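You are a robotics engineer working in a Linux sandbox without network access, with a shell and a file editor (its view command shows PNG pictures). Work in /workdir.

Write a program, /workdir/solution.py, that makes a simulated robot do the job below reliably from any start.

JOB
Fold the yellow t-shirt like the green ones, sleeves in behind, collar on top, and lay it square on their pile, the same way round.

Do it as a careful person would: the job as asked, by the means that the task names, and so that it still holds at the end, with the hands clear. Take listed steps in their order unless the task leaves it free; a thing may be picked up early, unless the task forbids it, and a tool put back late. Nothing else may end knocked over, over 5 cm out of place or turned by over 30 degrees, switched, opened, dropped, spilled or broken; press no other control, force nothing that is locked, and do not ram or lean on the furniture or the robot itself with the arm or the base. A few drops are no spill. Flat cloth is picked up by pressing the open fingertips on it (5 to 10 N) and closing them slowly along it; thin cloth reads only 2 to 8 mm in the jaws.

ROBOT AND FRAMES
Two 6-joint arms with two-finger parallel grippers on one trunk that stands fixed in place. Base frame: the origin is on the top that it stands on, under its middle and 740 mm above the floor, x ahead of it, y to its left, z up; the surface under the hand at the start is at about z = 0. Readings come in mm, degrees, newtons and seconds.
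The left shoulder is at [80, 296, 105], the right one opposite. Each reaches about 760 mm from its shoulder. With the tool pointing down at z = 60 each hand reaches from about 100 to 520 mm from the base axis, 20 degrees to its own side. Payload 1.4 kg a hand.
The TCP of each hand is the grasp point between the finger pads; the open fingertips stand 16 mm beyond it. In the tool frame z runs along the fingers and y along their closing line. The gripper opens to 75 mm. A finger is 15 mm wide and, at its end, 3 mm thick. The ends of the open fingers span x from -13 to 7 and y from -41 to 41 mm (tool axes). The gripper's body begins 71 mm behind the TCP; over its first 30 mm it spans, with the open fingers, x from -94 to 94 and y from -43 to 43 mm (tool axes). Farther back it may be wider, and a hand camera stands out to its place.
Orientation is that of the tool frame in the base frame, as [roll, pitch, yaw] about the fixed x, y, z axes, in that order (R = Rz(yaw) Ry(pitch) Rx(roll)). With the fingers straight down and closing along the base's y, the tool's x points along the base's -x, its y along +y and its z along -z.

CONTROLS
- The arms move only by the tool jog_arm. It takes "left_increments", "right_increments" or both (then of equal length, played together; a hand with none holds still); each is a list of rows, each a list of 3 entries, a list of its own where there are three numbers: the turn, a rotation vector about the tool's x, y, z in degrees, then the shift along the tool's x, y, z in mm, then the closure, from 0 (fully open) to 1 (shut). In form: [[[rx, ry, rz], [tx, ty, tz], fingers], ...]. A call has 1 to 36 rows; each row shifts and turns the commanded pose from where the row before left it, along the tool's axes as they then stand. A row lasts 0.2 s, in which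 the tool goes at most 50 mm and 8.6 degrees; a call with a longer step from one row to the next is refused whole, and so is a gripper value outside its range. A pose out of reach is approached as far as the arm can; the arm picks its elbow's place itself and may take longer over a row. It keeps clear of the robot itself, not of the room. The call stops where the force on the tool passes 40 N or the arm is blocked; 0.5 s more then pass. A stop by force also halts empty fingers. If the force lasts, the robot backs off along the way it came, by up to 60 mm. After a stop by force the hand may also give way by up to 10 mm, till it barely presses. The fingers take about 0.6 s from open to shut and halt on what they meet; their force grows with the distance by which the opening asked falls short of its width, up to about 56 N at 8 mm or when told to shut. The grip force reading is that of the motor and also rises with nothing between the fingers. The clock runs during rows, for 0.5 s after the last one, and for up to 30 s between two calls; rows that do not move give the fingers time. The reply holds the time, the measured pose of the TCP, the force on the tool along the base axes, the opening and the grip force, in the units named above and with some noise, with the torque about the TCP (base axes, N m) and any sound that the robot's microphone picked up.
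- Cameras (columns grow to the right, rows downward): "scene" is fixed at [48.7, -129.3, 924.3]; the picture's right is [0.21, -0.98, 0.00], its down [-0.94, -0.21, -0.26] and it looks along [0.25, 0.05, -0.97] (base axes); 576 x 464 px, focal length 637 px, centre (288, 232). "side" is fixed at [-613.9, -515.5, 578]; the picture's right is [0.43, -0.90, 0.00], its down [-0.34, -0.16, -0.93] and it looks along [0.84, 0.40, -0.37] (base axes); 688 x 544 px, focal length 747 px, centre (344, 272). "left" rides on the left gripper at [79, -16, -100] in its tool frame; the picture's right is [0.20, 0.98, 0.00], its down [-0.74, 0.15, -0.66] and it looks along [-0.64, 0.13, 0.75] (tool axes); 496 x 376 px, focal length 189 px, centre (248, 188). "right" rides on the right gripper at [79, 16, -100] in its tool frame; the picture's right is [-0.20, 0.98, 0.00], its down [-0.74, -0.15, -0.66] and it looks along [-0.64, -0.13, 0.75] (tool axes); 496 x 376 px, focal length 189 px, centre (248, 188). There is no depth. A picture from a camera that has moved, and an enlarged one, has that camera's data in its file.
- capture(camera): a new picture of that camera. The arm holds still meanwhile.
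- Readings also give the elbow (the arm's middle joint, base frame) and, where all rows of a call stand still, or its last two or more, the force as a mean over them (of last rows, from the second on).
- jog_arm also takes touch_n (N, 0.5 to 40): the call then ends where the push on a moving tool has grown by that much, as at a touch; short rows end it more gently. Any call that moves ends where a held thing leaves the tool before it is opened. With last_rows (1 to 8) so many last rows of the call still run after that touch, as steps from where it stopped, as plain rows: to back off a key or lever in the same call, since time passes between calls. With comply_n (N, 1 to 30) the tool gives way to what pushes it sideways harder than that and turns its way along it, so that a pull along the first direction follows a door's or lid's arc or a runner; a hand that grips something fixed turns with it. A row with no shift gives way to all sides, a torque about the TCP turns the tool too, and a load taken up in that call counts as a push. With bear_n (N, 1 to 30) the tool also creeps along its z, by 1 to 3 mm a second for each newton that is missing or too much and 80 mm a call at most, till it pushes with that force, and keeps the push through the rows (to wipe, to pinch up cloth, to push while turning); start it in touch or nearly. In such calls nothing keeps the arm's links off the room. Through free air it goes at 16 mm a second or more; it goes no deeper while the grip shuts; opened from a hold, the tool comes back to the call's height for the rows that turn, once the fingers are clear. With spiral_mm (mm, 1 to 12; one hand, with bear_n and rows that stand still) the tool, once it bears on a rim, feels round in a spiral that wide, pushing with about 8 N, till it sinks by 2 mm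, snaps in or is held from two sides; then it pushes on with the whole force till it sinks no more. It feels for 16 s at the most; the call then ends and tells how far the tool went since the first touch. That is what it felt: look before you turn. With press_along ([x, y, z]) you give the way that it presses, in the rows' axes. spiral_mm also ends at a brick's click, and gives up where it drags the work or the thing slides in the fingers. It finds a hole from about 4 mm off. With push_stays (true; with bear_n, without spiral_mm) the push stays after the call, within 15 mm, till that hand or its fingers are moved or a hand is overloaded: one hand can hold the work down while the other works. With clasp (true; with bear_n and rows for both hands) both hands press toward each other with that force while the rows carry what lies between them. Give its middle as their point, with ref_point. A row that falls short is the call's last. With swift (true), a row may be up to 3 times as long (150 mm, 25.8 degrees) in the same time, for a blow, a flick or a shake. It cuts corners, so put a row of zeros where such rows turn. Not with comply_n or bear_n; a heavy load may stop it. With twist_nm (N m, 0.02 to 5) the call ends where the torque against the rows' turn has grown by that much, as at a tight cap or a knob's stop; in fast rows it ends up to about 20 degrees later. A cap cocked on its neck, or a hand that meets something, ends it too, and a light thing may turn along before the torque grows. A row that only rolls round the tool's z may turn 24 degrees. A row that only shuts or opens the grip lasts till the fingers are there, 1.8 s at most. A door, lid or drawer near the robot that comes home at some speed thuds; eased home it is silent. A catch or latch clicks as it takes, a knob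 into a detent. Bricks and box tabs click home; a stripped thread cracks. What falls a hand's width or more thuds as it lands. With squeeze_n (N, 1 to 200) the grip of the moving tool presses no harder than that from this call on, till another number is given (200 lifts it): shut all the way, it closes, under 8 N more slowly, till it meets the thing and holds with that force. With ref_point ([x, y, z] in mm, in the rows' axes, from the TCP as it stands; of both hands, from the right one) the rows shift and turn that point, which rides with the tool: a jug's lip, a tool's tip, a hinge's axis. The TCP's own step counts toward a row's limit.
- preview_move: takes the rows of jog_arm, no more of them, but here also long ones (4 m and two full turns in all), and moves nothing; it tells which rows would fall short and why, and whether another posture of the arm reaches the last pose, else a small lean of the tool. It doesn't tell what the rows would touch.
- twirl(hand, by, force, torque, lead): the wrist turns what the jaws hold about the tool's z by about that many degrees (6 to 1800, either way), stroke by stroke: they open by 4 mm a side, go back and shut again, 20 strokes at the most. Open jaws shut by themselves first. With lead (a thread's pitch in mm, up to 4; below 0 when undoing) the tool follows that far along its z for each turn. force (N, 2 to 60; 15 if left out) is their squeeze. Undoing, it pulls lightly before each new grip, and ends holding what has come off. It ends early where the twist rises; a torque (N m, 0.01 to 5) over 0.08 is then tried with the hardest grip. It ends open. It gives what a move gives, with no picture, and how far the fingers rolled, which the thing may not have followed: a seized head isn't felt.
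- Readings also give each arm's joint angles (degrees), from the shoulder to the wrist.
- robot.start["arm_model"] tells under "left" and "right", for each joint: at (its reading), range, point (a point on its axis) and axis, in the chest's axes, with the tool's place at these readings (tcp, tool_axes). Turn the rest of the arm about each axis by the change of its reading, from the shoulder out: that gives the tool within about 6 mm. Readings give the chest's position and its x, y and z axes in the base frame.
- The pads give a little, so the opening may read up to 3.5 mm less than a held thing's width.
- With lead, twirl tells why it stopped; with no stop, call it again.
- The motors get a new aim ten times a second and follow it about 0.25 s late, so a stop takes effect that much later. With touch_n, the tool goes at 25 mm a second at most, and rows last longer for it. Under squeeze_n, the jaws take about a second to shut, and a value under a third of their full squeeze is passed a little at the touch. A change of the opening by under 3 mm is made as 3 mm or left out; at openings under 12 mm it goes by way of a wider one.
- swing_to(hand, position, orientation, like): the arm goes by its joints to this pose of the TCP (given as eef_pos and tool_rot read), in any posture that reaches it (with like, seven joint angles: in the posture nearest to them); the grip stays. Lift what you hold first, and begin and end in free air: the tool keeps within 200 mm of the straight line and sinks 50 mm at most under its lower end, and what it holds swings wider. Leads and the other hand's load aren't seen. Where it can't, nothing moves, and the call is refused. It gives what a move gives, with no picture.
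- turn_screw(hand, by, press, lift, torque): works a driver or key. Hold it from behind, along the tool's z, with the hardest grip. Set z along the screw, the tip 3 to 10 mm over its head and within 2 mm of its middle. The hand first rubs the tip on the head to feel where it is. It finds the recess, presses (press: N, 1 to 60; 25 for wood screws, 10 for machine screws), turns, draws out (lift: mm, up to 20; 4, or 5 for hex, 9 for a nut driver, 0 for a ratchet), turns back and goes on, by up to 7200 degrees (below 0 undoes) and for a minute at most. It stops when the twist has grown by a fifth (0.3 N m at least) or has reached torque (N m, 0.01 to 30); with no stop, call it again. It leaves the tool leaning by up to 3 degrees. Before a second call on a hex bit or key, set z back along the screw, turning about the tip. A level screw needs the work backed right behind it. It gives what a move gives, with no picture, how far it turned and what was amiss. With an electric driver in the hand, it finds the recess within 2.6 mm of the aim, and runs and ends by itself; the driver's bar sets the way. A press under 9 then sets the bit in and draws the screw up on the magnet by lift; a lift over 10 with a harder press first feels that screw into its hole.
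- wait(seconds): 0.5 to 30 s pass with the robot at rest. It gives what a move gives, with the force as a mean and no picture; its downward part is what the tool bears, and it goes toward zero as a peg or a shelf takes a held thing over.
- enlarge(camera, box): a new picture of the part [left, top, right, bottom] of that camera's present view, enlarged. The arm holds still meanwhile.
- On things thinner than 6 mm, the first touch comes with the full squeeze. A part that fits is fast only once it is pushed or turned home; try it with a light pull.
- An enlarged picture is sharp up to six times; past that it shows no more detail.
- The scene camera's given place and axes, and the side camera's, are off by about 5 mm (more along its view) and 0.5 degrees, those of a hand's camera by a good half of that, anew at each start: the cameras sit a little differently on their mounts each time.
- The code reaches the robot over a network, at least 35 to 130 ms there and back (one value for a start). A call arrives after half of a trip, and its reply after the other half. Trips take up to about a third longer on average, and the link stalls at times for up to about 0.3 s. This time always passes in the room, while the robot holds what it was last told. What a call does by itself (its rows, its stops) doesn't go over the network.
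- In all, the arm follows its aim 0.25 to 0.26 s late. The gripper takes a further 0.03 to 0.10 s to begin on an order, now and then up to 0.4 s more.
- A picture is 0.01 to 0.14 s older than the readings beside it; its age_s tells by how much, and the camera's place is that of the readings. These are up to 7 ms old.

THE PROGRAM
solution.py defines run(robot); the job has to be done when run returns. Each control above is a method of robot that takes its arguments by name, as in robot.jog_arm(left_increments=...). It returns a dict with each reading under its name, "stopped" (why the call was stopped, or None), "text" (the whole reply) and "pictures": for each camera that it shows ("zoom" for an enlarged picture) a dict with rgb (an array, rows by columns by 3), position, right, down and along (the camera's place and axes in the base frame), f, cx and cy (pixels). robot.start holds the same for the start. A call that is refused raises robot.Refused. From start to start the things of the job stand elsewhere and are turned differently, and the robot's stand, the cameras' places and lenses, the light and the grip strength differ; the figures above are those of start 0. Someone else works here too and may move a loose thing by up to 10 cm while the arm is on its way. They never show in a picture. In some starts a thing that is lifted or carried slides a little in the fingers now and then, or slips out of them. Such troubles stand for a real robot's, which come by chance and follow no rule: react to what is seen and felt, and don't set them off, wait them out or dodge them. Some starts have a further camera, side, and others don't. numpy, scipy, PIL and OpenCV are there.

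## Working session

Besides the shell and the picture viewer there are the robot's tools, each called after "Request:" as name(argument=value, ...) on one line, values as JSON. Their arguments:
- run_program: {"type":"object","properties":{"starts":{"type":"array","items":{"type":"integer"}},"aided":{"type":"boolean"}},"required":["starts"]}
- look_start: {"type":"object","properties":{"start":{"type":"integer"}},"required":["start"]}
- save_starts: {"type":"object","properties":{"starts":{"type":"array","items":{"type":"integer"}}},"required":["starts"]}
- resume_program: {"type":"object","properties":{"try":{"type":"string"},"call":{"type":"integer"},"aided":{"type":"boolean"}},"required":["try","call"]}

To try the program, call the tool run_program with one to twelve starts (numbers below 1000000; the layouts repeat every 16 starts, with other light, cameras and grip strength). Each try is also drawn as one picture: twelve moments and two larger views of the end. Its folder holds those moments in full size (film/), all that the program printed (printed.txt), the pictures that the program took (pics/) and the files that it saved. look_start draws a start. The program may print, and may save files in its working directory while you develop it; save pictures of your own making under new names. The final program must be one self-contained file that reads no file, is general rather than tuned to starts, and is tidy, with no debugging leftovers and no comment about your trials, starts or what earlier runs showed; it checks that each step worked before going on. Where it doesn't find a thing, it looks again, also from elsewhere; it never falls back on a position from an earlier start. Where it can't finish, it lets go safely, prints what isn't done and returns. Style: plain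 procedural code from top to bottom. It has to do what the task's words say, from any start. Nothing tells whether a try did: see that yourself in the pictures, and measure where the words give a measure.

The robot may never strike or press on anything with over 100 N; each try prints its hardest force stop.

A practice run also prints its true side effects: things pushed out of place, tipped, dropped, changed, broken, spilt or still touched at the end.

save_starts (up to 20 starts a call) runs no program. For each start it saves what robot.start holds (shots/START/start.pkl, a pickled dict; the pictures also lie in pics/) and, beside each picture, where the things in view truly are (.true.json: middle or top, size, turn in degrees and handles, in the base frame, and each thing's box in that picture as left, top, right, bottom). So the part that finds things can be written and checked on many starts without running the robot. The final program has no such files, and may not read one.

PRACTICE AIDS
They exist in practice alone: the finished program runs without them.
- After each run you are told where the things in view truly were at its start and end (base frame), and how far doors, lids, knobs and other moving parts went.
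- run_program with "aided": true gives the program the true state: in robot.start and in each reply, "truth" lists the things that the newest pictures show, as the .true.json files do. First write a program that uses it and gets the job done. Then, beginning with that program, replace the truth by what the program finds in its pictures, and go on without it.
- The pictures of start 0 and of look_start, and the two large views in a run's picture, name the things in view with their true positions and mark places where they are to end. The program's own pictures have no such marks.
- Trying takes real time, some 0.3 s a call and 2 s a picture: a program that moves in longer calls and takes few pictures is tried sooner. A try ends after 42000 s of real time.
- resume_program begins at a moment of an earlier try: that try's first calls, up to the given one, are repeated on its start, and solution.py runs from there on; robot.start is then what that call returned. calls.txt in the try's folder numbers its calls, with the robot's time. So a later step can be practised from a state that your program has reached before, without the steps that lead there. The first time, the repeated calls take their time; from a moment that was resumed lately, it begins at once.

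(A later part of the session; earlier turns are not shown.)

```bash
cd /workdir; for k in 65 70 75 77; do echo "== $k"; grep -v "truth\|corner" runs/033_start$k/log.txt | cut -c1-120 | awk '/^    /{printf "%s ", $4; next} {print}'; done
```

```text
== 65
PILE 6.7 [ 426.1 -490.    67.1    0.3   -5.4    7.1] 1.3 False
PILE 11.1 [ 395.5 -492.2   67.5   -0.8    1.4   18.7] 1.5 True
PILE 14.1 [ 400.7 -487.2   67.3    0.     0.5   19.2] 1.7 True
STEP [-35. 146.]
  felt 17.4 r [434,-642,6,18,-8,32] e[-8,16,14] gap 54.2
-2, -2, -2, -2, 1, 2, 1, 1, 1, 1, 1, PILE 30.5 [ 391.8 -347.    60.1   -4.1   -1.7    7.2] 1.7 True
PILE 33.1 [ 377.4 -327.6   60.    -1.4    0.3   15.1] 2.1 True
STEP [ 77. -32.]
  felt 36.3 r [264,-277,5,13,-6,28] e[-3,2,13] gap 54.2
-2, 1, 1, 0, 0, 0, 0, STEP [ -53. -128.]
  felt 47.3 r [513,-224,5,5,-4,-57] e[-3,-4,13] gap 54.2
1, -5, -5, -4, -1, 1, 1, 0, 1, 0, == 70
PILE 6.6 [ 539.3 -362.1   79.3    2.4    0.5    8.1] 2.3 True
PILE 11.2 [ 507.7 -397.    81.3   -1.     4.5   18.9] 1.6 True
PILE 15.6 [ 539.  -379.5   80.4    0.9    0.1    5.7] 1.9 True
STEP [-58. 116.]
  felt 19.0 r [615,-534,19,37,-11,40] e[-6,10,27] gap 53.6
4, 3, 4, 2, 2, 1, 2, 1, 1, 1, 1, PILE 32.2 [ 500.5 -257.    74.5   -1.8   -1.9   -4.8] 1.7 True
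PILE 34.8 [ 483.1 -246.    74.3   -0.4    0.7    2. ] 1.9 True
STEP [ -20. -121.]
  felt 38.3 r [511,-85,6,14,10,-54] e[-6,3,14] gap 54.4
-1, -2, -1, -2, -2, -2, -2, 0, 1, 1, STEP [ 76. -13.]
  felt 51.0 r [338,-343,3,14,1,0] e[-5,5,11] gap 54.2
-2, 3, 1, 0, 1, 2, 3, == 75
PILE 6.3 [ 472.3 -440.1   61.    -0.2   -0.9   14.3] 1.9 True
PILE 8.5 [ 454.7 -441.6   61.1   -0.4    1.2   18.4] 1.7 True
PILE 11.4 [ 464.5 -439.4   60.9   -0.2   -0.1   17. ] 1.8 True
STEP [-140.   78.]
  felt 14.6 r [597,-512,5,33,-3,6] e[-2,2,13] gap 53.6
-2, -2, -2, -3, -3, -1, 1, 3, 3, 3, 3, 3, PILE 29.1 [ 304.7 -359.8   66.8   -1.6   -1.1   13. ] 2.4 True
PILE 31.3 [ 304.2 -358.2   66.7   -1.2   -1.    14.2] 2.4 True
STEP [157. -87.]
  felt 34.8 r [188,-296,6,7,-14,28] e[-7,-1,14] gap 53.4
-1, -1, -1, 1, 1, 2, 2, 1, 1, 0, 1, 1, == 77
PILE 6.5 [ 473.7 -525.3   49.     2.2   -4.5   41.5] 1.7 True
PILE 8.9 [ 449.6 -525.9   49.9    0.3   -2.4   29.2] 1.8 True
PILE 11.7 [ 448.4 -517.2   49.9    1.8   -2.1   30.5] 1.8 True
STEP [-153.  129.]
  felt 14.6 r [564,-610,4,37,-4,6] e[-2,9,12] gap 53.9
3, 7, STOP stopped in row 2 (right hand): the force on the tool passed its limit at 40 N (the readings are from after the stop
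PILE 22.6 [ 480.4 -533.7   49.8    2.2   -5.4   31.5] 2.3 True
PILE 25.4 [ 448.7 -538.2   49.8   -1.9   -2.3   27. ] 1.9 True
PILE 28.1 [ 446.3 -518.3   49.5    1.5   -1.9   30.3] 2.2 True
```

```bash
cd /workdir && wc -l parts/*.py && cat parts/05_dev.py parts/10_arm.py
```

```text
   44 parts/05_dev.py
  258 parts/10_arm.py
  241 parts/20_hands.py
  187 parts/30_sight.py
   95 parts/40_pile.py
  198 parts/50_spread.py
  166 parts/60_fold.py
   73 parts/65_slide.py
  230 parts/70_stack.py
   52 parts/80_job.py
 1544 total
CAP = 260.0
import numpy as np; np.set_printoptions(suppress=True, linewidth=250)
def log(*a):
    with open("log.txt", "a") as f:
        print(*a, file=f)


def check_paths(paths):
    if last["time"] > CAP and not room.get("capped"):
        room["capped"] = True
        raise Unfinished("time cap")
    for h, p in paths.items():
        s = slack(h, p)
        if s.min() < -2.5: log("REACH", h, s.min().round(1), p[s.argmin()].round())
    both = [paths.get(h, aim[h][None]) for h in SIDE]
    n = max(len(b) for b in both)
    g = arms_apart(*[b[np.minimum(np.arange(n), len(b) - 1)] for b in both])
    if g.min() < 22: log("ARMS", g.min().round(), g.argmin(), n, [b[min(g.argmin(), len(b) - 1), :6].round().astype(int).tolist() for b in both])


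def show(tag="", hands=("left", "right")):
    log(tag, last["time"], *[f"{h[0]} {measured(h)[:6].round().astype(int).tolist()} e{(measured(h)-aim[h])[:3].round().astype(int).tolist()} gap {last[h+'_finger_gap']}".replace(", ", ",") for h in hands])


def told(r):
    for t in r.get("truth", []):
        if "yellow" in t["name"]:
            log("   truth", str([t["own_corners"], t["neck"], t["lies_open"], t["top_z"], t["corners"]]).replace(".0,", ",").replace(".0]", "]").replace(" ", ""))
        elif "green" in t["name"] and room.get(("green", t["centre"][2] > 20)) != t["centre"]:
            room["green", t["centre"][2] > 20] = t["centre"]; log("   green", t["centre"], t["yaw"] + 90, t["tilt"])


def boxed(b):
    log("BOX", last["time"], b["middle"].round(), round(heading(b["axis"])), b["size"].round(), round(b["fill"], 2), round(b["out"]))


def peek(robot):
    p = 0.5 * (aim["left"][:3] + aim["right"][:3]); p[2] = max(p[2] - 110, 60)
    if room.get("side"):
        u, z = project(room["side"], p); r = 230 * room["side"]["f"] / z
        told(robot.enlarge(camera="side", box=[int(max(0, u[0] - r)), int(max(0, u[1] - r)), int(min(688, u[0] + r)), int(min(544, u[1] + r))]))
    told(robot.capture(camera="right")); robot.capture(camera="left")


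import cv2
import numpy as np
from scipy import interpolate, ndimage, optimize, spatial
from scipy.spatial.transform import Rotation as Rot

# ---------------------------------------------------------------- the arms
# A hand's pose is [x, y, z, tilt, lean, spin, closure]: the fingertips stand at x, y, z; the fingers
# tilt from straight down away from the arm's base, lean sideways, and spin about themselves.

SIDE = {"left": 1.0, "right": -1.0}
OTHER = {"left": "right", "right": "left"}
DOWN = np.diag([-1.0, 1.0, -1.0])
UPPER_ARM, FOREARM, FOREARM_BEND = 264.0, 252.2, 13.76
WRIST, HAND, HAND_OFFSET = 74.0, 165.7, 44.5
FINGERTIPS = np.array([-3.0, 0.0, 16.0])
JOINT_LOW = np.array([-135.0, -83.0, 7.0, -84.0, 8.0, -113.0])
JOINT_HIGH = np.array([135.0, 113.0, 169.0, 84.0, 172.0, 113.0])
MAST = np.array([[0.0, 0.0, 0.0], [0.0, 0.0, 70.0], [-200.0, 0.0, 750.0]])
UP = np.array([0.0, 0.0, 1.0])

room = {"wall": (np.array([0.70, 0.714, 0.0]), 541.0)}
aim = {}
last = {}


class Unfinished(Exception):
    """The job cannot go on; the message tells why."""


def unit(v):
    return np.asarray(v, float) / max(np.linalg.norm(v), 1e-9)


def heading(v):
    return np.degrees(np.arctan2(v[1], v[0]))


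def toward(degrees):
    return np.array([np.cos(np.radians(degrees)), np.sin(np.radians(degrees))])


def left_of(v):
    return np.array([-v[1], v[0]])


def wrap(degrees):
    return (degrees + 180.0) % 360.0 - 180.0


def foot(hand):
    return np.array([60.0, 300.0 * SIDE[hand], 0.0])


def reach(hand, p):
    return np.linalg.norm(p[:2] - foot(hand)[:2])


def facing(hand, p):
    p = np.asarray(p, float)
    return np.degrees(np.arctan2(p[..., 1] - foot(hand)[1], p[..., 0] - foot(hand)[0]))


def axes_of(hand, poses):
    """Tool axes (n, 3, 3) of poses (n, 7)."""
    poses = np.atleast_2d(poses)
    wrist = Rot.from_euler("YXZ", poses[:, 3:6] * [-1, 1, -1], degrees=True)
    return (Rot.from_euler("z", facing(hand, poses)[:, None], degrees=True) * wrist).as_matrix() @ DOWN


def pose_of(hand, p, axes, closure):
    """The pose with the fingertips at p and these tool axes; or one pose for each of many axes."""
    turned = Rot.from_euler("z", -facing(hand, p), degrees=True) * Rot.from_matrix(axes @ DOWN)
    poses = np.zeros(np.shape(axes)[:-2] + (7,))
    poses[..., :3], poses[..., 3:6], poses[..., 6] = p, turned.as_euler("YXZ", degrees=True) * [-1, 1, -1], closure
    return poses


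def posture(hand, poses):
    """Joint angles and the places of the arm's parts for poses (n, 7)."""
    poses = np.atleast_2d(poses)
    R = axes_of(hand, poses)
    p = poses[:, :3] - R @ FINGERTIPS
    x, z = R[:, :, 0], R[:, :, 2]
    root = foot(hand) + 105.0 * UP
    w = p - HAND_OFFSET * x - HAND * z - root
    yaw = np.arctan2(w[:, 1], w[:, 0])
    out = np.stack([np.cos(yaw), np.sin(yaw), 0 * yaw], 1)
    pitch = np.arctan2((z * out).sum(1), z[:, 2]) % (2 * np.pi)
    r = (w * out).sum(1) - 20.0 - WRIST * np.sin(pitch)
    h = w[:, 2] - WRIST * np.cos(pitch)
    cosine = (r * r + h * h - UPPER_ARM ** 2 - FOREARM ** 2) / (2 * UPPER_ARM * FOREARM)
    bend = np.arccos(np.clip(cosine, -1, 1))
    shoulder = np.arctan2(r, h) - np.arctan2(FOREARM * np.sin(bend), UPPER_ARM + FOREARM * np.cos(bend))
    elbow = bend + np.radians(FOREARM_BEND)
    x0 = np.cos(pitch)[:, None] * out - np.sin(pitch)[:, None] * UP
    roll = np.arctan2((x * np.cross(z, x0)).sum(1), (x * x0).sum(1))
    swing = np.arccos(np.clip((z * np.cross(UP, out)).sum(1), -1, 1))
    angles = np.degrees(np.stack([yaw, shoulder, elbow, pitch - shoulder - elbow, swing, roll], 1))
    parts = {
        "shoulder": root + 20.0 * out,
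        "elbow": root + (20.0 + UPPER_ARM * np.sin(shoulder))[:, None] * out + UPPER_ARM * np.cos(shoulder)[:, None] * UP,
        "wrist": root + (20.0 + r)[:, None] * out + h[:, None] * UP,
        "cuff": root + w,
        "body": p + R @ np.array([-44.0, 0.0, -90.0]),
        "camera": p + R @ np.array([79.0, -16.0 * SIDE[hand], -100.0]),
        "motor": root + w - 50.0 * x0,
        "tip": poses[:, :3],
    }
    return angles, 200.0 * (np.interp(poses[:, 2], [15.0, 40.0, 160.0], [0.68, 0.84, 0.95]) - cosine), parts


def segment_distance(p, a, b):
    d = b - a
    s = np.clip(((p - a) * d).sum(-1) / (d * d).sum(-1), 0, 1)
    return np.linalg.norm(p - a - s[..., None] * d, axis=-1)


def slack(hand, poses):
    """How far poses stay inside the joints' ranges and clear of robot and room; below 0 they don't."""
    angles, stretch, parts = posture(hand, poses)
    normal, wall = room["wall"]
    gaps = [segment_distance(parts["camera"], parts["shoulder"], parts["elbow"]) - 62.0,
            np.linalg.norm(parts["camera"] - parts["shoulder"], axis=1) - 85.0,
            parts["camera"][:, 2] - 32.0, parts["body"][:, 2] - 48.0]
    for name, radius in (("tip", 22.0), ("camera", 28.0), ("body", 62.0), ("cuff", 50.0), ("motor", 45.0), ("wrist", 55.0)):
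        at = parts[name]
        gaps += [wall - 10.0 - radius - at @ normal,
                 segment_distance(at, foot(hand), foot(hand) + 105.0 * UP) - 45.0 - radius,
                 segment_distance(at, MAST[0], MAST[1]) - 55.0 - radius,
                 segment_distance(at, MAST[1], MAST[2]) - 28.0 - radius]
    in_range = np.minimum(angles - JOINT_LOW, JOINT_HIGH - angles).min(1)
    return np.minimum(np.minimum(in_range, stretch), np.min(gaps, axis=0) / 2.0)


def arm_balls(hand, poses):
    """The arm as a chain of balls: middles (n, m, 3) and radii (m)."""
    parts = posture(hand, poses)[2]
    balls = [(parts["camera"], 26.0), (parts["body"], 60.0), (parts["cuff"], 48.0), (parts["motor"], 42.0), (parts["tip"], 14.0),
             (0.5 * (parts["tip"] + parts["body"]), 38.0)]
    for a, b in (("shoulder", "elbow"), ("elbow", "wrist")):
        balls += [(parts[a] + s * (parts[b] - parts[a]) + 20.0 * UP, 48.0) for s in (0.25, 0.5, 0.75, 1.0)]
    return np.stack([b[0] for b in balls], 1), np.array([b[1] for b in balls])


def arms_apart(left, right):
    """The gap between the two arms for paired poses."""
    a, ra = arm_balls("left", left)
    b, rb = arm_balls("right", right)
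    return (np.linalg.norm(a[:, :, None] - b[:, None], axis=3) - ra[:, None] - rb).min((1, 2))


def within_reach(hand, poses):
    """The poses, each with its tilt changed as little as the arm needs."""
    poses = np.array(np.atleast_2d(poses), float)
    changes = np.array(sorted(np.arange(-60.0, 121.0, 3.0), key=abs))
    tried = np.repeat(poses[:, None], len(changes), 1)
    tried[:, :, 3] += changes
    room_left = slack(hand, tried.reshape(-1, 7)).reshape(len(poses), -1)
    return tried[np.arange(len(poses)), np.argmax(np.minimum(room_left, 0.0), axis=1)]


def plan_paths(routes, speed):
    """One pose a row for each hand, through its waypoints; the hands pass their waypoints together."""
    count = max(len(r) for r in routes.values())
    points = {h: np.array([aim[h]] + [r[min(i, len(r) - 1)] for i in range(count)], float)
              for h, r in routes.items()}
    spans = np.max([np.abs(np.diff(w, axis=0) * [1, 1, 1, 3, 3, 3, 60]).max(1) for w in points.values()], axis=0)
    marks = np.concatenate([[0.0]] + [i + np.linspace(0, 1, int(s / 12.0) + 2)[1:] for i, s in enumerate(spans)])
    fine, cost = {}, np.full(len(marks) - 1, 1e-4)
    for hand, w in points.items():
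        path = within_reach(hand, np.stack([np.interp(marks, np.arange(count + 1), c) for c in w.T], 1))
        path[1:-1, 3] = ndimage.uniform_filter1d(path[:, 3], 3, mode="nearest")[1:-1]
        path[0] = w[0]
        R = Rot.from_matrix(axes_of(hand, path))
        turn = np.degrees((R[:-1].inv() * R[1:]).magnitude())
        shift = np.linalg.norm(np.diff(path[:, :3] - R.apply(FINGERTIPS), axis=0), axis=1)
        cost = np.max([cost, shift / (0.2 * speed), turn / (8.0 if speed <= 245 else 16.0), np.abs(np.diff(path[:, 6])) / 0.34], axis=0)
        fine[hand] = path
    clock = np.concatenate([[0.0], np.cumsum(cost)])
    ticks = np.linspace(0, clock[-1], int(np.ceil(clock[-1] - 1e-6)) + 1)[1:]
    return {h: np.stack([np.interp(ticks, clock, c) for c in path.T], 1) for h, path in fine.items()}


def measured(hand):
    axes = Rot.from_euler("xyz", last[hand + "_tool_rot"], degrees=True).as_matrix()
    gap = last[hand + "_finger_gap"]
    closure = 1.0 if gap < 12.0 else opening(gap)
    return pose_of(hand, np.array(last[hand + "_eef_pos"], float) + axes @ FINGERTIPS, axes, closure)


def anchor(robot, hand):
    """Makes the commanded pose known again: the hand is sent to where it stands."""
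    aim[hand] = measured(hand)
    try:
        last.update(robot.swing_to(hand=hand, position=last[hand + "_eef_pos"], orientation=last[hand + "_tool_rot"]))
    except robot.Refused as e:
        log("ANCHOR", e)  # DEV
        pass


def rows_of(hand, path):
    """The rows that take a hand from where it is aimed through a path's poses."""
    poses = np.vstack([aim[hand], path])
    R = Rot.from_matrix(axes_of(hand, poses))
    turns = (R[:-1].inv() * R[1:]).as_rotvec(degrees=True)
    shifts = R[:-1].inv().apply(np.diff(poses[:, :3] - R.apply(FINGERTIPS), axis=0))
    return [[t.tolist(), s.tolist(), float(np.clip(c, 0, 1))] for t, s, c in zip(turns, shifts, poses[1:, 6])]


def can_follow(robot, routes):
    """Whether the robot says that the hands would get through these routes."""
    paths = plan_paths(routes, 240.0)
    rows = {h + "_increments": rows_of(h, p[np.unique(np.linspace(0, len(p) - 1, 30).astype(int))]) for h, p in paths.items()}
    try:
        reply = robot.preview_move(**rows)
    except robot.Refused as e:
        log("PREVIEW REFUSED", e)  # DEV
        return True
    log("  preview", [(k, str(v)[:100]) for k, v in reply.items() if "fall short" in k])  # DEV
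    return not any("would fall short" in key for key in reply)


def play(robot, paths):
    """Sends the hands along paths of one pose a row. False if the robot stopped short."""
    count = max(len(p) for p in paths.values())
    paths = {h: np.asarray(p)[np.minimum(np.arange(count), len(p) - 1)] for h, p in paths.items()}
    for first in range(0, count, 36):
        rows = {hand + "_increments": rows_of(hand, path[first:first + 36]) for hand, path in paths.items()}
        swift = any(np.linalg.norm(turn) > 8.55 or np.linalg.norm(shift) > 49.5 for some in rows.values() for turn, shift, _ in some)
        reply = robot.jog_arm(**rows, **({"swift": True} if swift else {}))
        last.update(reply)
        for hand, path in paths.items():
            aim[hand] = np.array(path[first:first + 36][-1])
        if reply["stopped"] or any("out of reach" in key for key in reply):
            log("STOP", reply["stopped"], [str(v)[:90] for k, v in reply.items() if "out of reach" in k], [(measured(h)[:3].round().tolist(), last[h + "_force"]) for h in paths])  # DEV
            for hand in paths:
                anchor(robot, hand)
            return False
    return True


def move(robot, routes, speed=240.0, rest=0):
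    paths = plan_paths(routes, speed)
    check_paths(paths)  # DEV
    return play(robot, {h: np.vstack([p] + [p[-1:]] * rest) for h, p in paths.items()})


def changed(pose, xy=None, z=None, tilt=None, lean=None, spin=None, closure=None):
    """A copy of a pose with some of its values replaced."""
    pose = np.array(pose, float)
    for where, value in ((slice(0, 2), xy), (2, z), (3, tilt), (4, lean), (5, spin), (6, closure)):
        if value is not None:
            pose[where] = value
    return pose


def opening(mm):
    return 1.0 - mm / 75.0
```

```bash
cd /workdir && cat parts/00*.py 2>/dev/null; cat parts/20_hands.py parts/65_slide.py
```

```text
# ---------------------------------------------------------------- handling cloth

ELBOW_ROOM = 36.0


def parked(hand):
    """A pose that leaves the table free for the scene camera."""
    return np.array([*{"left": (60.0, 480.0), "right": (130.0, -510.0)}[hand], 110.0, 0.0, 0.0, 0.0, opening(40)])


def ready(hand):
    """The pose by way of which a hand leaves its parking place and returns to it."""
    return changed(parked(hand), xy=foot(hand)[:2] + [190.0, -20.0 * SIDE[hand]], z=130.0)


def grip_choices(hand, xy, closing, leeway, z):
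    """Poses that pinch at a point along a heading, as (cost, pose), best first."""
    ways = np.array([(closing + half + turn, tilt, lean, abs(turn), abs(lean))
                     for half in (0.0, 180.0) for turn in np.arange(-leeway, leeway + 1.0, 15.0)
                     for tilt in np.arange(-60.0, 61.0, 5.0) for lean in (0.0, -10.0, 10.0, -20.0, 20.0)])
    axes = Rot.from_euler("ZYX", np.stack([ways[:, 0] - 90.0, -ways[:, 1], ways[:, 2]], 1), degrees=True).as_matrix() @ DOWN
    poses = pose_of(hand, np.array([xy[0], xy[1], z]), axes, 0.0)
    out = 10.0 * unit(xy - foot(hand)[:2])
    fits = np.min([slack(hand, poses + [*step, 0, 0, 0, 0]) for step in ((0, 0, 0), (*out, 30), (*-out, 30))], axis=0) >= 0
    radial = np.abs(np.sin(np.radians(poses[:, 5]))) * max(reach(hand, xy) - 380.0, 0.0)
    cost = np.abs(ways[:, 1]) + 4.0 * ways[:, 4] + 0.35 * ways[:, 3] + 0.04 * np.abs(poses[:, 5]) + 0.4 * radial
    return [(cost[i], poses[i]) for i in np.argsort(cost) if fits[i]]


def holds(hand):
    return 0.8 < last[hand + "_finger_gap"] < 25.0 and aim[hand][6] > 0.99


def route_to(hand, pose, clear):
    """Waypoints through free air to a pose."""
    route = [changed(aim[hand], z=max(aim[hand][2], clear))]
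    if SIDE[hand] * (aim[hand][1] - foot(hand)[1]) > 60.0 and aim[hand][0] < 200.0:
        route.append(changed(ready(hand), spin=0.4 * pose[5], closure=pose[6]))
    return route + [changed(pose, z=max(pose[2], clear)), pose]


def give_of(hand, xy):
    """How far beyond the fingertips the soft arm has to be sent to press with about 7 N."""
    return 13.0 + 0.04 * max(reach(hand, xy) - 240.0, 0.0)


def droop_of(hand, xy):
    """How much lower than they read the fingertips of a far stretched arm may stand."""
    return 0.12 * max(reach(hand, xy) - 430.0, 0.0)


def closing_line(hand, pose, way):
    """The level direction in which the fingers close, the one of its two senses that lies nearer to way."""
    line = unit(axes_of(hand, pose)[0, :2, 1])
    return line if line @ way > 0 else -line


def pinch(robot, grips, inward, wanted=None, gap=36.0, clear=75.0, press=True):
    """Presses the open fingertips on the cloth and closes them. grips: hand -> pose; inward: hand -> way into the cloth.

    With wanted (hand -> depth) a hand takes an edge: its camera sets one finger about so far inside that edge,
    and the hand moves as it closes, so that this finger stands still.
    Returns the holds: for each hand its pose and how far inside the edge it has closed."""
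    lines = {h: closing_line(h, g, inward[h]) for h, g in grips.items()}
    slides = {h: (0.5 * gap if wanted else 8.0) * line for h, line in lines.items()}
    starts = {h: changed(g, g[:2] - slides[h], closure=opening(gap)) for h, g in grips.items()}
    hovers = {h: changed(s, z=s[2] + 20.0 + droop_of(h, s)) for h, s in starts.items()}
    routes = {h: route_to(h, hover, starts[h][2] + clear) for h, hover in hovers.items()}
    longest = max(len(r) for r in routes.values())
    if not move(robot, {h: r[:1] * (longest - len(r)) + r for h, r in routes.items()}, speed=300.0):
        return {}
    show("  hover", grips)  # DEV
    lows = {h: changed(s, s[:2] - 0.5 * np.clip(measured(h)[:2] - s[:2], -12.0, 12.0),
                       s[2] + (7.0 - 0.8 * give_of(h, s) + 0.5 * droop_of(h, s) if press else 0.0)) for h, s in starts.items()}
    play(robot, {h: np.array([0.5 * (hovers[h] + low), low, low]) for h, low in lows.items()})
    wanted, astray = wanted or dict.fromkeys(grips, 0.0), list(grips) if wanted else []
    depths = dict(wanted)
    for moves_left in (2, 1, 0):
        paths = {}
        for hand in astray:
            inside = edge_under(robot.capture(camera=hand)["pictures"][hand], measured(hand)[:3], lines[hand])
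            depths[hand] = wanted[hand] if inside is None else inside + 0.5 * gap
            log("  edge", hand, inside, measured(hand)[:3].round())  # DEV
            if abs(wanted[hand] - depths[hand]) > 7.0 and moves_left:
                top = max(hovers[hand][2], measured(hand)[2] + 16.0)
                lifted = changed(lows[hand], z=top)
                step = np.clip(wanted[hand] - depths[hand], -25.0, 25.0) * lines[hand]
                lows[hand] = within_reach(hand, changed(lows[hand], lows[hand][:2] + step))[0]
                over = changed(lows[hand], z=top)
                paths[hand] = np.array([lifted, lifted, over, 0.5 * (over + lows[hand]), lows[hand], lows[hand]])
        astray = list(paths)
        if paths:
            play(robot, paths)
    held, paths = {}, {}
    for hand, grip in grips.items():
        at, slide = measured(hand), slides[hand]
        held[hand] = changed(grip, at[:2] + slide, at[2], closure=1.0), wanted[hand] + np.clip(depths[hand] - wanted[hand], -10.0, 10.0)
        deeper = max(aim[hand][2] - at[2] + give_of(hand, at), 3.0) if press else 0.0
        pressed = changed(aim[hand], aim[hand][:2] - 0.7 * deeper * unit(at[:2] - foot(hand)[:2]), aim[hand][2] - deeper)
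        paths[hand] = pressed, changed(pressed, pressed[:2] + slide, pressed[2] - 2.0, closure=1.0)
    for _ in range(3):
        pressed = {h: changed(p[0], closure=aim[h][6]) for h, p in paths.items()}
        if play(robot, {h: np.vstack([0.5 * (aim[h] + pressed[h]), np.linspace(pressed[h], p[1], 6), p[1]]) for h, p in paths.items()}):
            break
    show("  pinch", grips)  # DEV
    return held


def take_hold(robot, grips, inward, depths=None, gap=36.0, least=0.0, aside=0.0):
    """Pinches; a hand that holds nothing, or less than least, tries again farther in and aside. Returns the holds, or None."""
    if grips is None:
        log("NO GRIP")  # DEV
        return None
    held = pinch(robot, grips, inward, depths, gap)
    again = {h: changed(g, g[:2] + 6.0 * inward[h] + aside) for h, g in grips.items() if not holds(h) or last[h + "_finger_gap"] < least}
    if again:
        move(robot, {h: [changed(aim[h], closure=opening(30.0)), changed(aim[h], z=grips[h][2] + 50.0, closure=opening(30.0))] for h in again})
        held.update(pinch(robot, again, inward, depths and {h: depths[h] + 6.0 for h in again}, gap + 6.0, 50.0))
    if all(holds(hand) for hand in grips):
        return held
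    let_go(robot)
    return None


def carry(robot, routes, speed, rest=0):
    """Moves hands that hold cloth. If one loses it or is stopped, both set it down and the answer is False."""
    if move(robot, routes, speed, rest) and all(holds(hand) for hand in routes):
        return True
    let_go(robot)
    return False


def set_down(robot, routes, speed):
    """Carries cloth along routes; their last step makes up for how far the soft arms have trailed until then."""
    if not carry(robot, {h: route[:-1] for h, route in routes.items()}, speed):
        return False
    lags = {h: np.clip(aim[h][:2] - measured(h)[:2], -12.0, 12.0) for h in routes}
    return carry(robot, {h: [changed(route[-1], route[-1][:2] + lags[h])] for h, route in routes.items()}, 0.7 * speed)


def held_at(hand, xy, z):
    """The pose of a hand that holds cloth at a point, as upright as it can."""
    return changed(aim[hand], xy, z, tilt=min(aim[hand][3], 20.0), lean=0.0)


def is_parked(hand):
    return np.linalg.norm(aim[hand][:3] - parked(hand)[:3]) < 1.0


def park(robot, leads):
    """Sends hands to their parking places by way of leads (hand -> waypoints); one by one if they are stopped."""
    routes = {h: lead + [ready(h), parked(h)] for h, lead in leads.items() if not is_parked(h)}
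    if not routes or move(robot, routes, speed=300.0):
        return
    for hand in 2 * list(routes):
        clear = changed(aim[hand], aim[hand][:2] + 0.25 * (ready(hand)[:2] - aim[hand][:2]), max(aim[hand][2], 100.0) + 20.0)
        if is_parked(hand) or move(robot, {hand: [clear, ready(hand), parked(hand)]}):
            continue
        axes = axes_of(hand, ready(hand))[0]
        try:
            last.update(robot.swing_to(hand=hand, position=(ready(hand)[:3] - axes @ FINGERTIPS).tolist(),
                                       orientation=Rot.from_matrix(axes).as_euler("xyz", degrees=True).tolist()))
            aim[hand] = changed(ready(hand), closure=aim[hand][6])
        except robot.Refused:
            continue


def let_go(robot, away=None, gap=24.0, hands=tuple(SIDE), stay=False):
    """Lowers what the hands hold, opens them, strokes the cloth out along away (hand -> step) and parks them."""
    shut = [hand for hand in hands if aim[hand][6] > 0.9]
    high = [hand for hand in shut if holds(hand) and aim[hand][2] > 90.0]
    if high:
        move(robot, {h: [changed(aim[h], z=70.0)] for h in high})
    if shut:
        play(robot, {h: np.array([changed(aim[h], z=aim[h][2] + k, closure=opening(gap)) for k in (0.6, 1.2, 1.8)]) for h in shut})
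    leads = {h: 2 * [changed(aim[h], z=max(aim[h][2], 110.0))] for h in hands}
    for hand in shut:
        off = aim[hand][:2] + (away[hand] if away else 0.0)
        leads[hand] = [changed(aim[hand], off, aim[hand][2] + (25.0 if aim[hand][3] < 60.0 else 6.0), closure=opening(gap)),
                       changed(aim[hand], off + 30.0 * unit(ready(hand)[:2] - off), aim[hand][2] + 80.0, closure=opening(gap))]
    if stay:
        move(robot, leads, speed=300.0)
    else:
        park(robot, leads)


def carried(hand, grip, xy, z, upright=1.0, turn=0.0):
    """The pose of a hand that has carried its hold elsewhere, turned it, and come so much of the way upright."""
    spin = grip[5] + wrap(facing(hand, xy) - facing(hand, grip)) - turn
    return changed(grip, xy, z, (1.0 - upright) * grip[3], (1.0 - upright) * grip[4], spin, 1.0)


def grips_for(wishes, z=0.0):
    """The best poses to pinch with, or None. wishes: hand -> (point, closing heading, leeway)."""
    choices = {}
    for hand, (xy, closing, leeway) in wishes.items():
        choices[hand] = grip_choices(hand, np.asarray(xy, float), closing, leeway, z)[:100]
        if not choices[hand]:
            return None
    if len(choices) == 1:
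        return {hand: found[0][1] for hand, found in choices.items()}
    pairs = sorted(((a + b, left, right) for a, left in choices["left"] for b, right in choices["right"]), key=lambda p: p[0])
    clear = arms_apart(np.array([p[1] for p in pairs]), np.array([p[2] for p in pairs])) >= ELBOW_ROOM
    return dict(zip(SIDE, pairs[np.argmax(clear)][1:])) if clear.any() else None


def leaned_apart(routes, gap=ELBOW_ROOM):
    """Routes of both hands, with the hands leaned and spun as little as it takes to keep the arms a gap apart."""
    leans, spins = np.array([(lean, spin) for lean in np.arange(0.0, 41.0, 5.0) for spin in (0.0, -15.0, 15.0)]).T
    i, j = np.indices((len(leans), len(leans))).reshape(2, -1)
    cost = leans[i] ** 2 + leans[j] ** 2 + 2.0 * (spins[i] ** 2 + spins[j] ** 2)
    result = {hand: [] for hand in SIDE}
    for poses in zip(routes["left"], routes["right"]):
        hinge = np.array([*left_of(unit(poses[0][:2] - poses[1][:2])), 0.0])
        tried = []
        for hand, pose in zip(SIDE, poses):
            turns = Rot.from_rotvec(np.outer(leans, SIDE[hand] * hinge), degrees=True) * Rot.from_rotvec(np.outer(spins, UP), degrees=True)
            tried.append(within_reach(hand, pose_of(hand, pose[:3], turns.as_matrix() @ axes_of(hand, pose)[0], pose[6])))
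        fits = np.minimum(slack("left", tried[0]), 0.0)[i] + np.minimum(slack("right", tried[1]), 0.0)[j]
        best = np.argmax(300.0 * (np.minimum(arms_apart(tried[0][i], tried[1][j]), gap) + 3.0 * fits) - cost)
        result["left"].append(tried[0][i[best]])
        result["right"].append(tried[1][j[best]])
    return result


def tipped(hand, pose, way, degrees):
    """The pose with the hand's body leaned toward a level direction."""
    turn = Rot.from_rotvec(degrees * np.array([*left_of(unit(way)), 0.0]), degrees=True)
    return pose_of(hand, pose[:3], turn.as_matrix() @ axes_of(hand, pose)[0], pose[6])


def arc(hand, hold, step, end, rise, tip):
    """Waypoints that carry a held edge over by a step; the hand ends higher by end and leaned that way by tip."""
    lift = 0.5 * give_of(hand, hold)
    route = [changed(hold, z=hold[2] + lift)]
    for s in np.linspace(0.0, 1.0, 7)[1:]:
        z = hold[2] + lift + (end - lift) * s + rise * np.linalg.norm(step) * np.sin(np.pi * s)
        route.append(tipped(hand, carried(hand, hold, hold[:2] + (0.5 - 0.5 * np.cos(np.pi * s)) * step, z, s), step, tip * s))
    return route


# ---------------------------------------------------------------- bringing the pile within reach
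# A pile that stands too far off for the left hand is slid nearer with two fingertips, and put back afterwards.
# It runs straight when it is pushed square to an edge, or by a corner along its diagonal.

FAR, NEAR = 766.0, 745.0
STRAIGHT = np.array([0.0, 36.0, 90.0])


def left_reach(middle, axis):
    """How far the left hand has to reach to lay a shirt on a pile that stands so."""
    return max(reach("left", middle + np.array(place) @ frame_of(axis)) for place in ((-105.0, 62.0), (75.0, 62.0)))


def push_for(middle, axis, step, lead):
    """How to slide a pile by a step, with the fingertips leading by about so many degrees: a cost and the first touch."""
    way, frame = unit(step), frame_of(axis)
    beside, line = np.outer([27.0, -27.0], left_of(way)), frame @ way + 1e-6
    a, b = middle + beside + np.outer(((-0.5 * np.sign(line) * FOLDED - beside @ frame.T) / line).max(1), way)
    leads, rolls, flips = np.array([(k, roll, flip) for k in np.arange(-35.0, 26.0, 5.0) for roll in np.arange(-18.0, 19.0, 3.0) for flip in (0.0, 180.0)]).T
    turns = Rot.from_euler("ZXY", np.stack([np.full(len(leads), heading(a - b) - 90.0), rolls, -leads], 1), degrees=True)
    axes = (turns * Rot.from_rotvec(np.outer(flips, UP), degrees=True)).as_matrix() @ DOWN
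    poses = [pose_of("right", np.array([*(0.5 * (a + b) + shift), 20.0]), axes, max(opening(np.linalg.norm(a - b)), 0.0))
             for shift in (np.zeros(2), -40.0 * way, step + 10.0 * way)]
    cost = np.abs(lead - leads) + 0.12 * rolls ** 2 + 0.02 * np.abs(poses[0][:, 5])
    cost -= 20.0 * np.minimum(np.min([slack("right", some) for some in poses], axis=0), 0.0)
    return cost.min(), poses[0][np.argmin(cost)]


def steps_home(middle, home):
    """The two pushes, square to its edges, that bring the pile back, in their better order; and their cost."""
    steps = [way * ((home["middle"] - middle) @ way) for way in frame_of(home["axis"])]
    steps = [step for step in steps if np.linalg.norm(step) > 14.0]
    orders = [(sum(push_for(middle + sum(order[:k]), home["axis"], step, 15.0)[0] for k, step in enumerate(order)), order)
              for order in (steps, steps[::-1])]
    return min(orders, key=lambda order: order[0])


def step_nearer(pile):
    """The step by which the pile is best slid nearer."""
    middle, axis, found = pile["middle"], pile["axis"], []
    for way in toward(heading(axis) + STRAIGHT).T:
        step = way * next((k for k in np.arange(20.0, 400.0, 10.0) if left_reach(middle + k * way, axis) < NEAR), 400.0)
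        cost = push_for(middle, axis, step, 5.0)[0] + 3.0 * steps_home(middle + step, pile)[0]
        found.append((cost + 0.5 * np.linalg.norm(step) + 3.0 * max(255.0 - reach("right", middle + step), 0.0), step))
    return min(found, key=lambda f: f[0])[1]


def slide_pile(robot, middle, axis, step, lead):
    """Slides the pile by a step. The fingertips feel for the table and then keep just above it, at the lowest shirt."""
    touch = push_for(middle, axis, step, lead)[1]
    axes, way, length = axes_of("right", touch)[0], unit(step), np.linalg.norm(step)
    run_up = 35.0 + 40.0 * max(-axes[:2, 2] @ way, 0.0)

    def at(along, z, lag=0.0):
        return pose_of("right", np.array([*(touch[:2] + along * way), z]) + lag, axes, touch[6])

    if not move(robot, {"right": route_to("right", at(-run_up, 40.0), 130.0)}, speed=300.0):
        return
    lag = np.append(0.5 * (aim["right"] - measured("right"))[:2], 0.0)
    move(robot, {"right": [at(-run_up, -8.0, lag)]}, speed=100.0)
    show("  felt", ["right"])  # DEV
    height, lag[2] = min(measured("right")[2], 16.0) + 3.0, 2.0
    stations = np.linspace(15.0 - run_up, length, int((length + run_up) / 20.0) + 1)
    for along in [-run_up, *stations]:
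        if not move(robot, {"right": [at(along, height, lag)]}, speed=120.0):
            break
        log("   ", round(along), (measured("right") - at(along, height))[:6].round().astype(int).tolist(), lag.round(), np.round(last["right_force"]))  # DEV
        off = (at(along, height) - measured("right"))[:3]
        lag = np.clip(lag + 0.6 * off + min(off[2] + 2.0, 0.0) * UP, -22.0, 22.0)
    along = (measured("right") - touch)[:2] @ way
    move(robot, {"right": [at(along - run_up, 30.0), at(along - run_up, 130.0)]})
```

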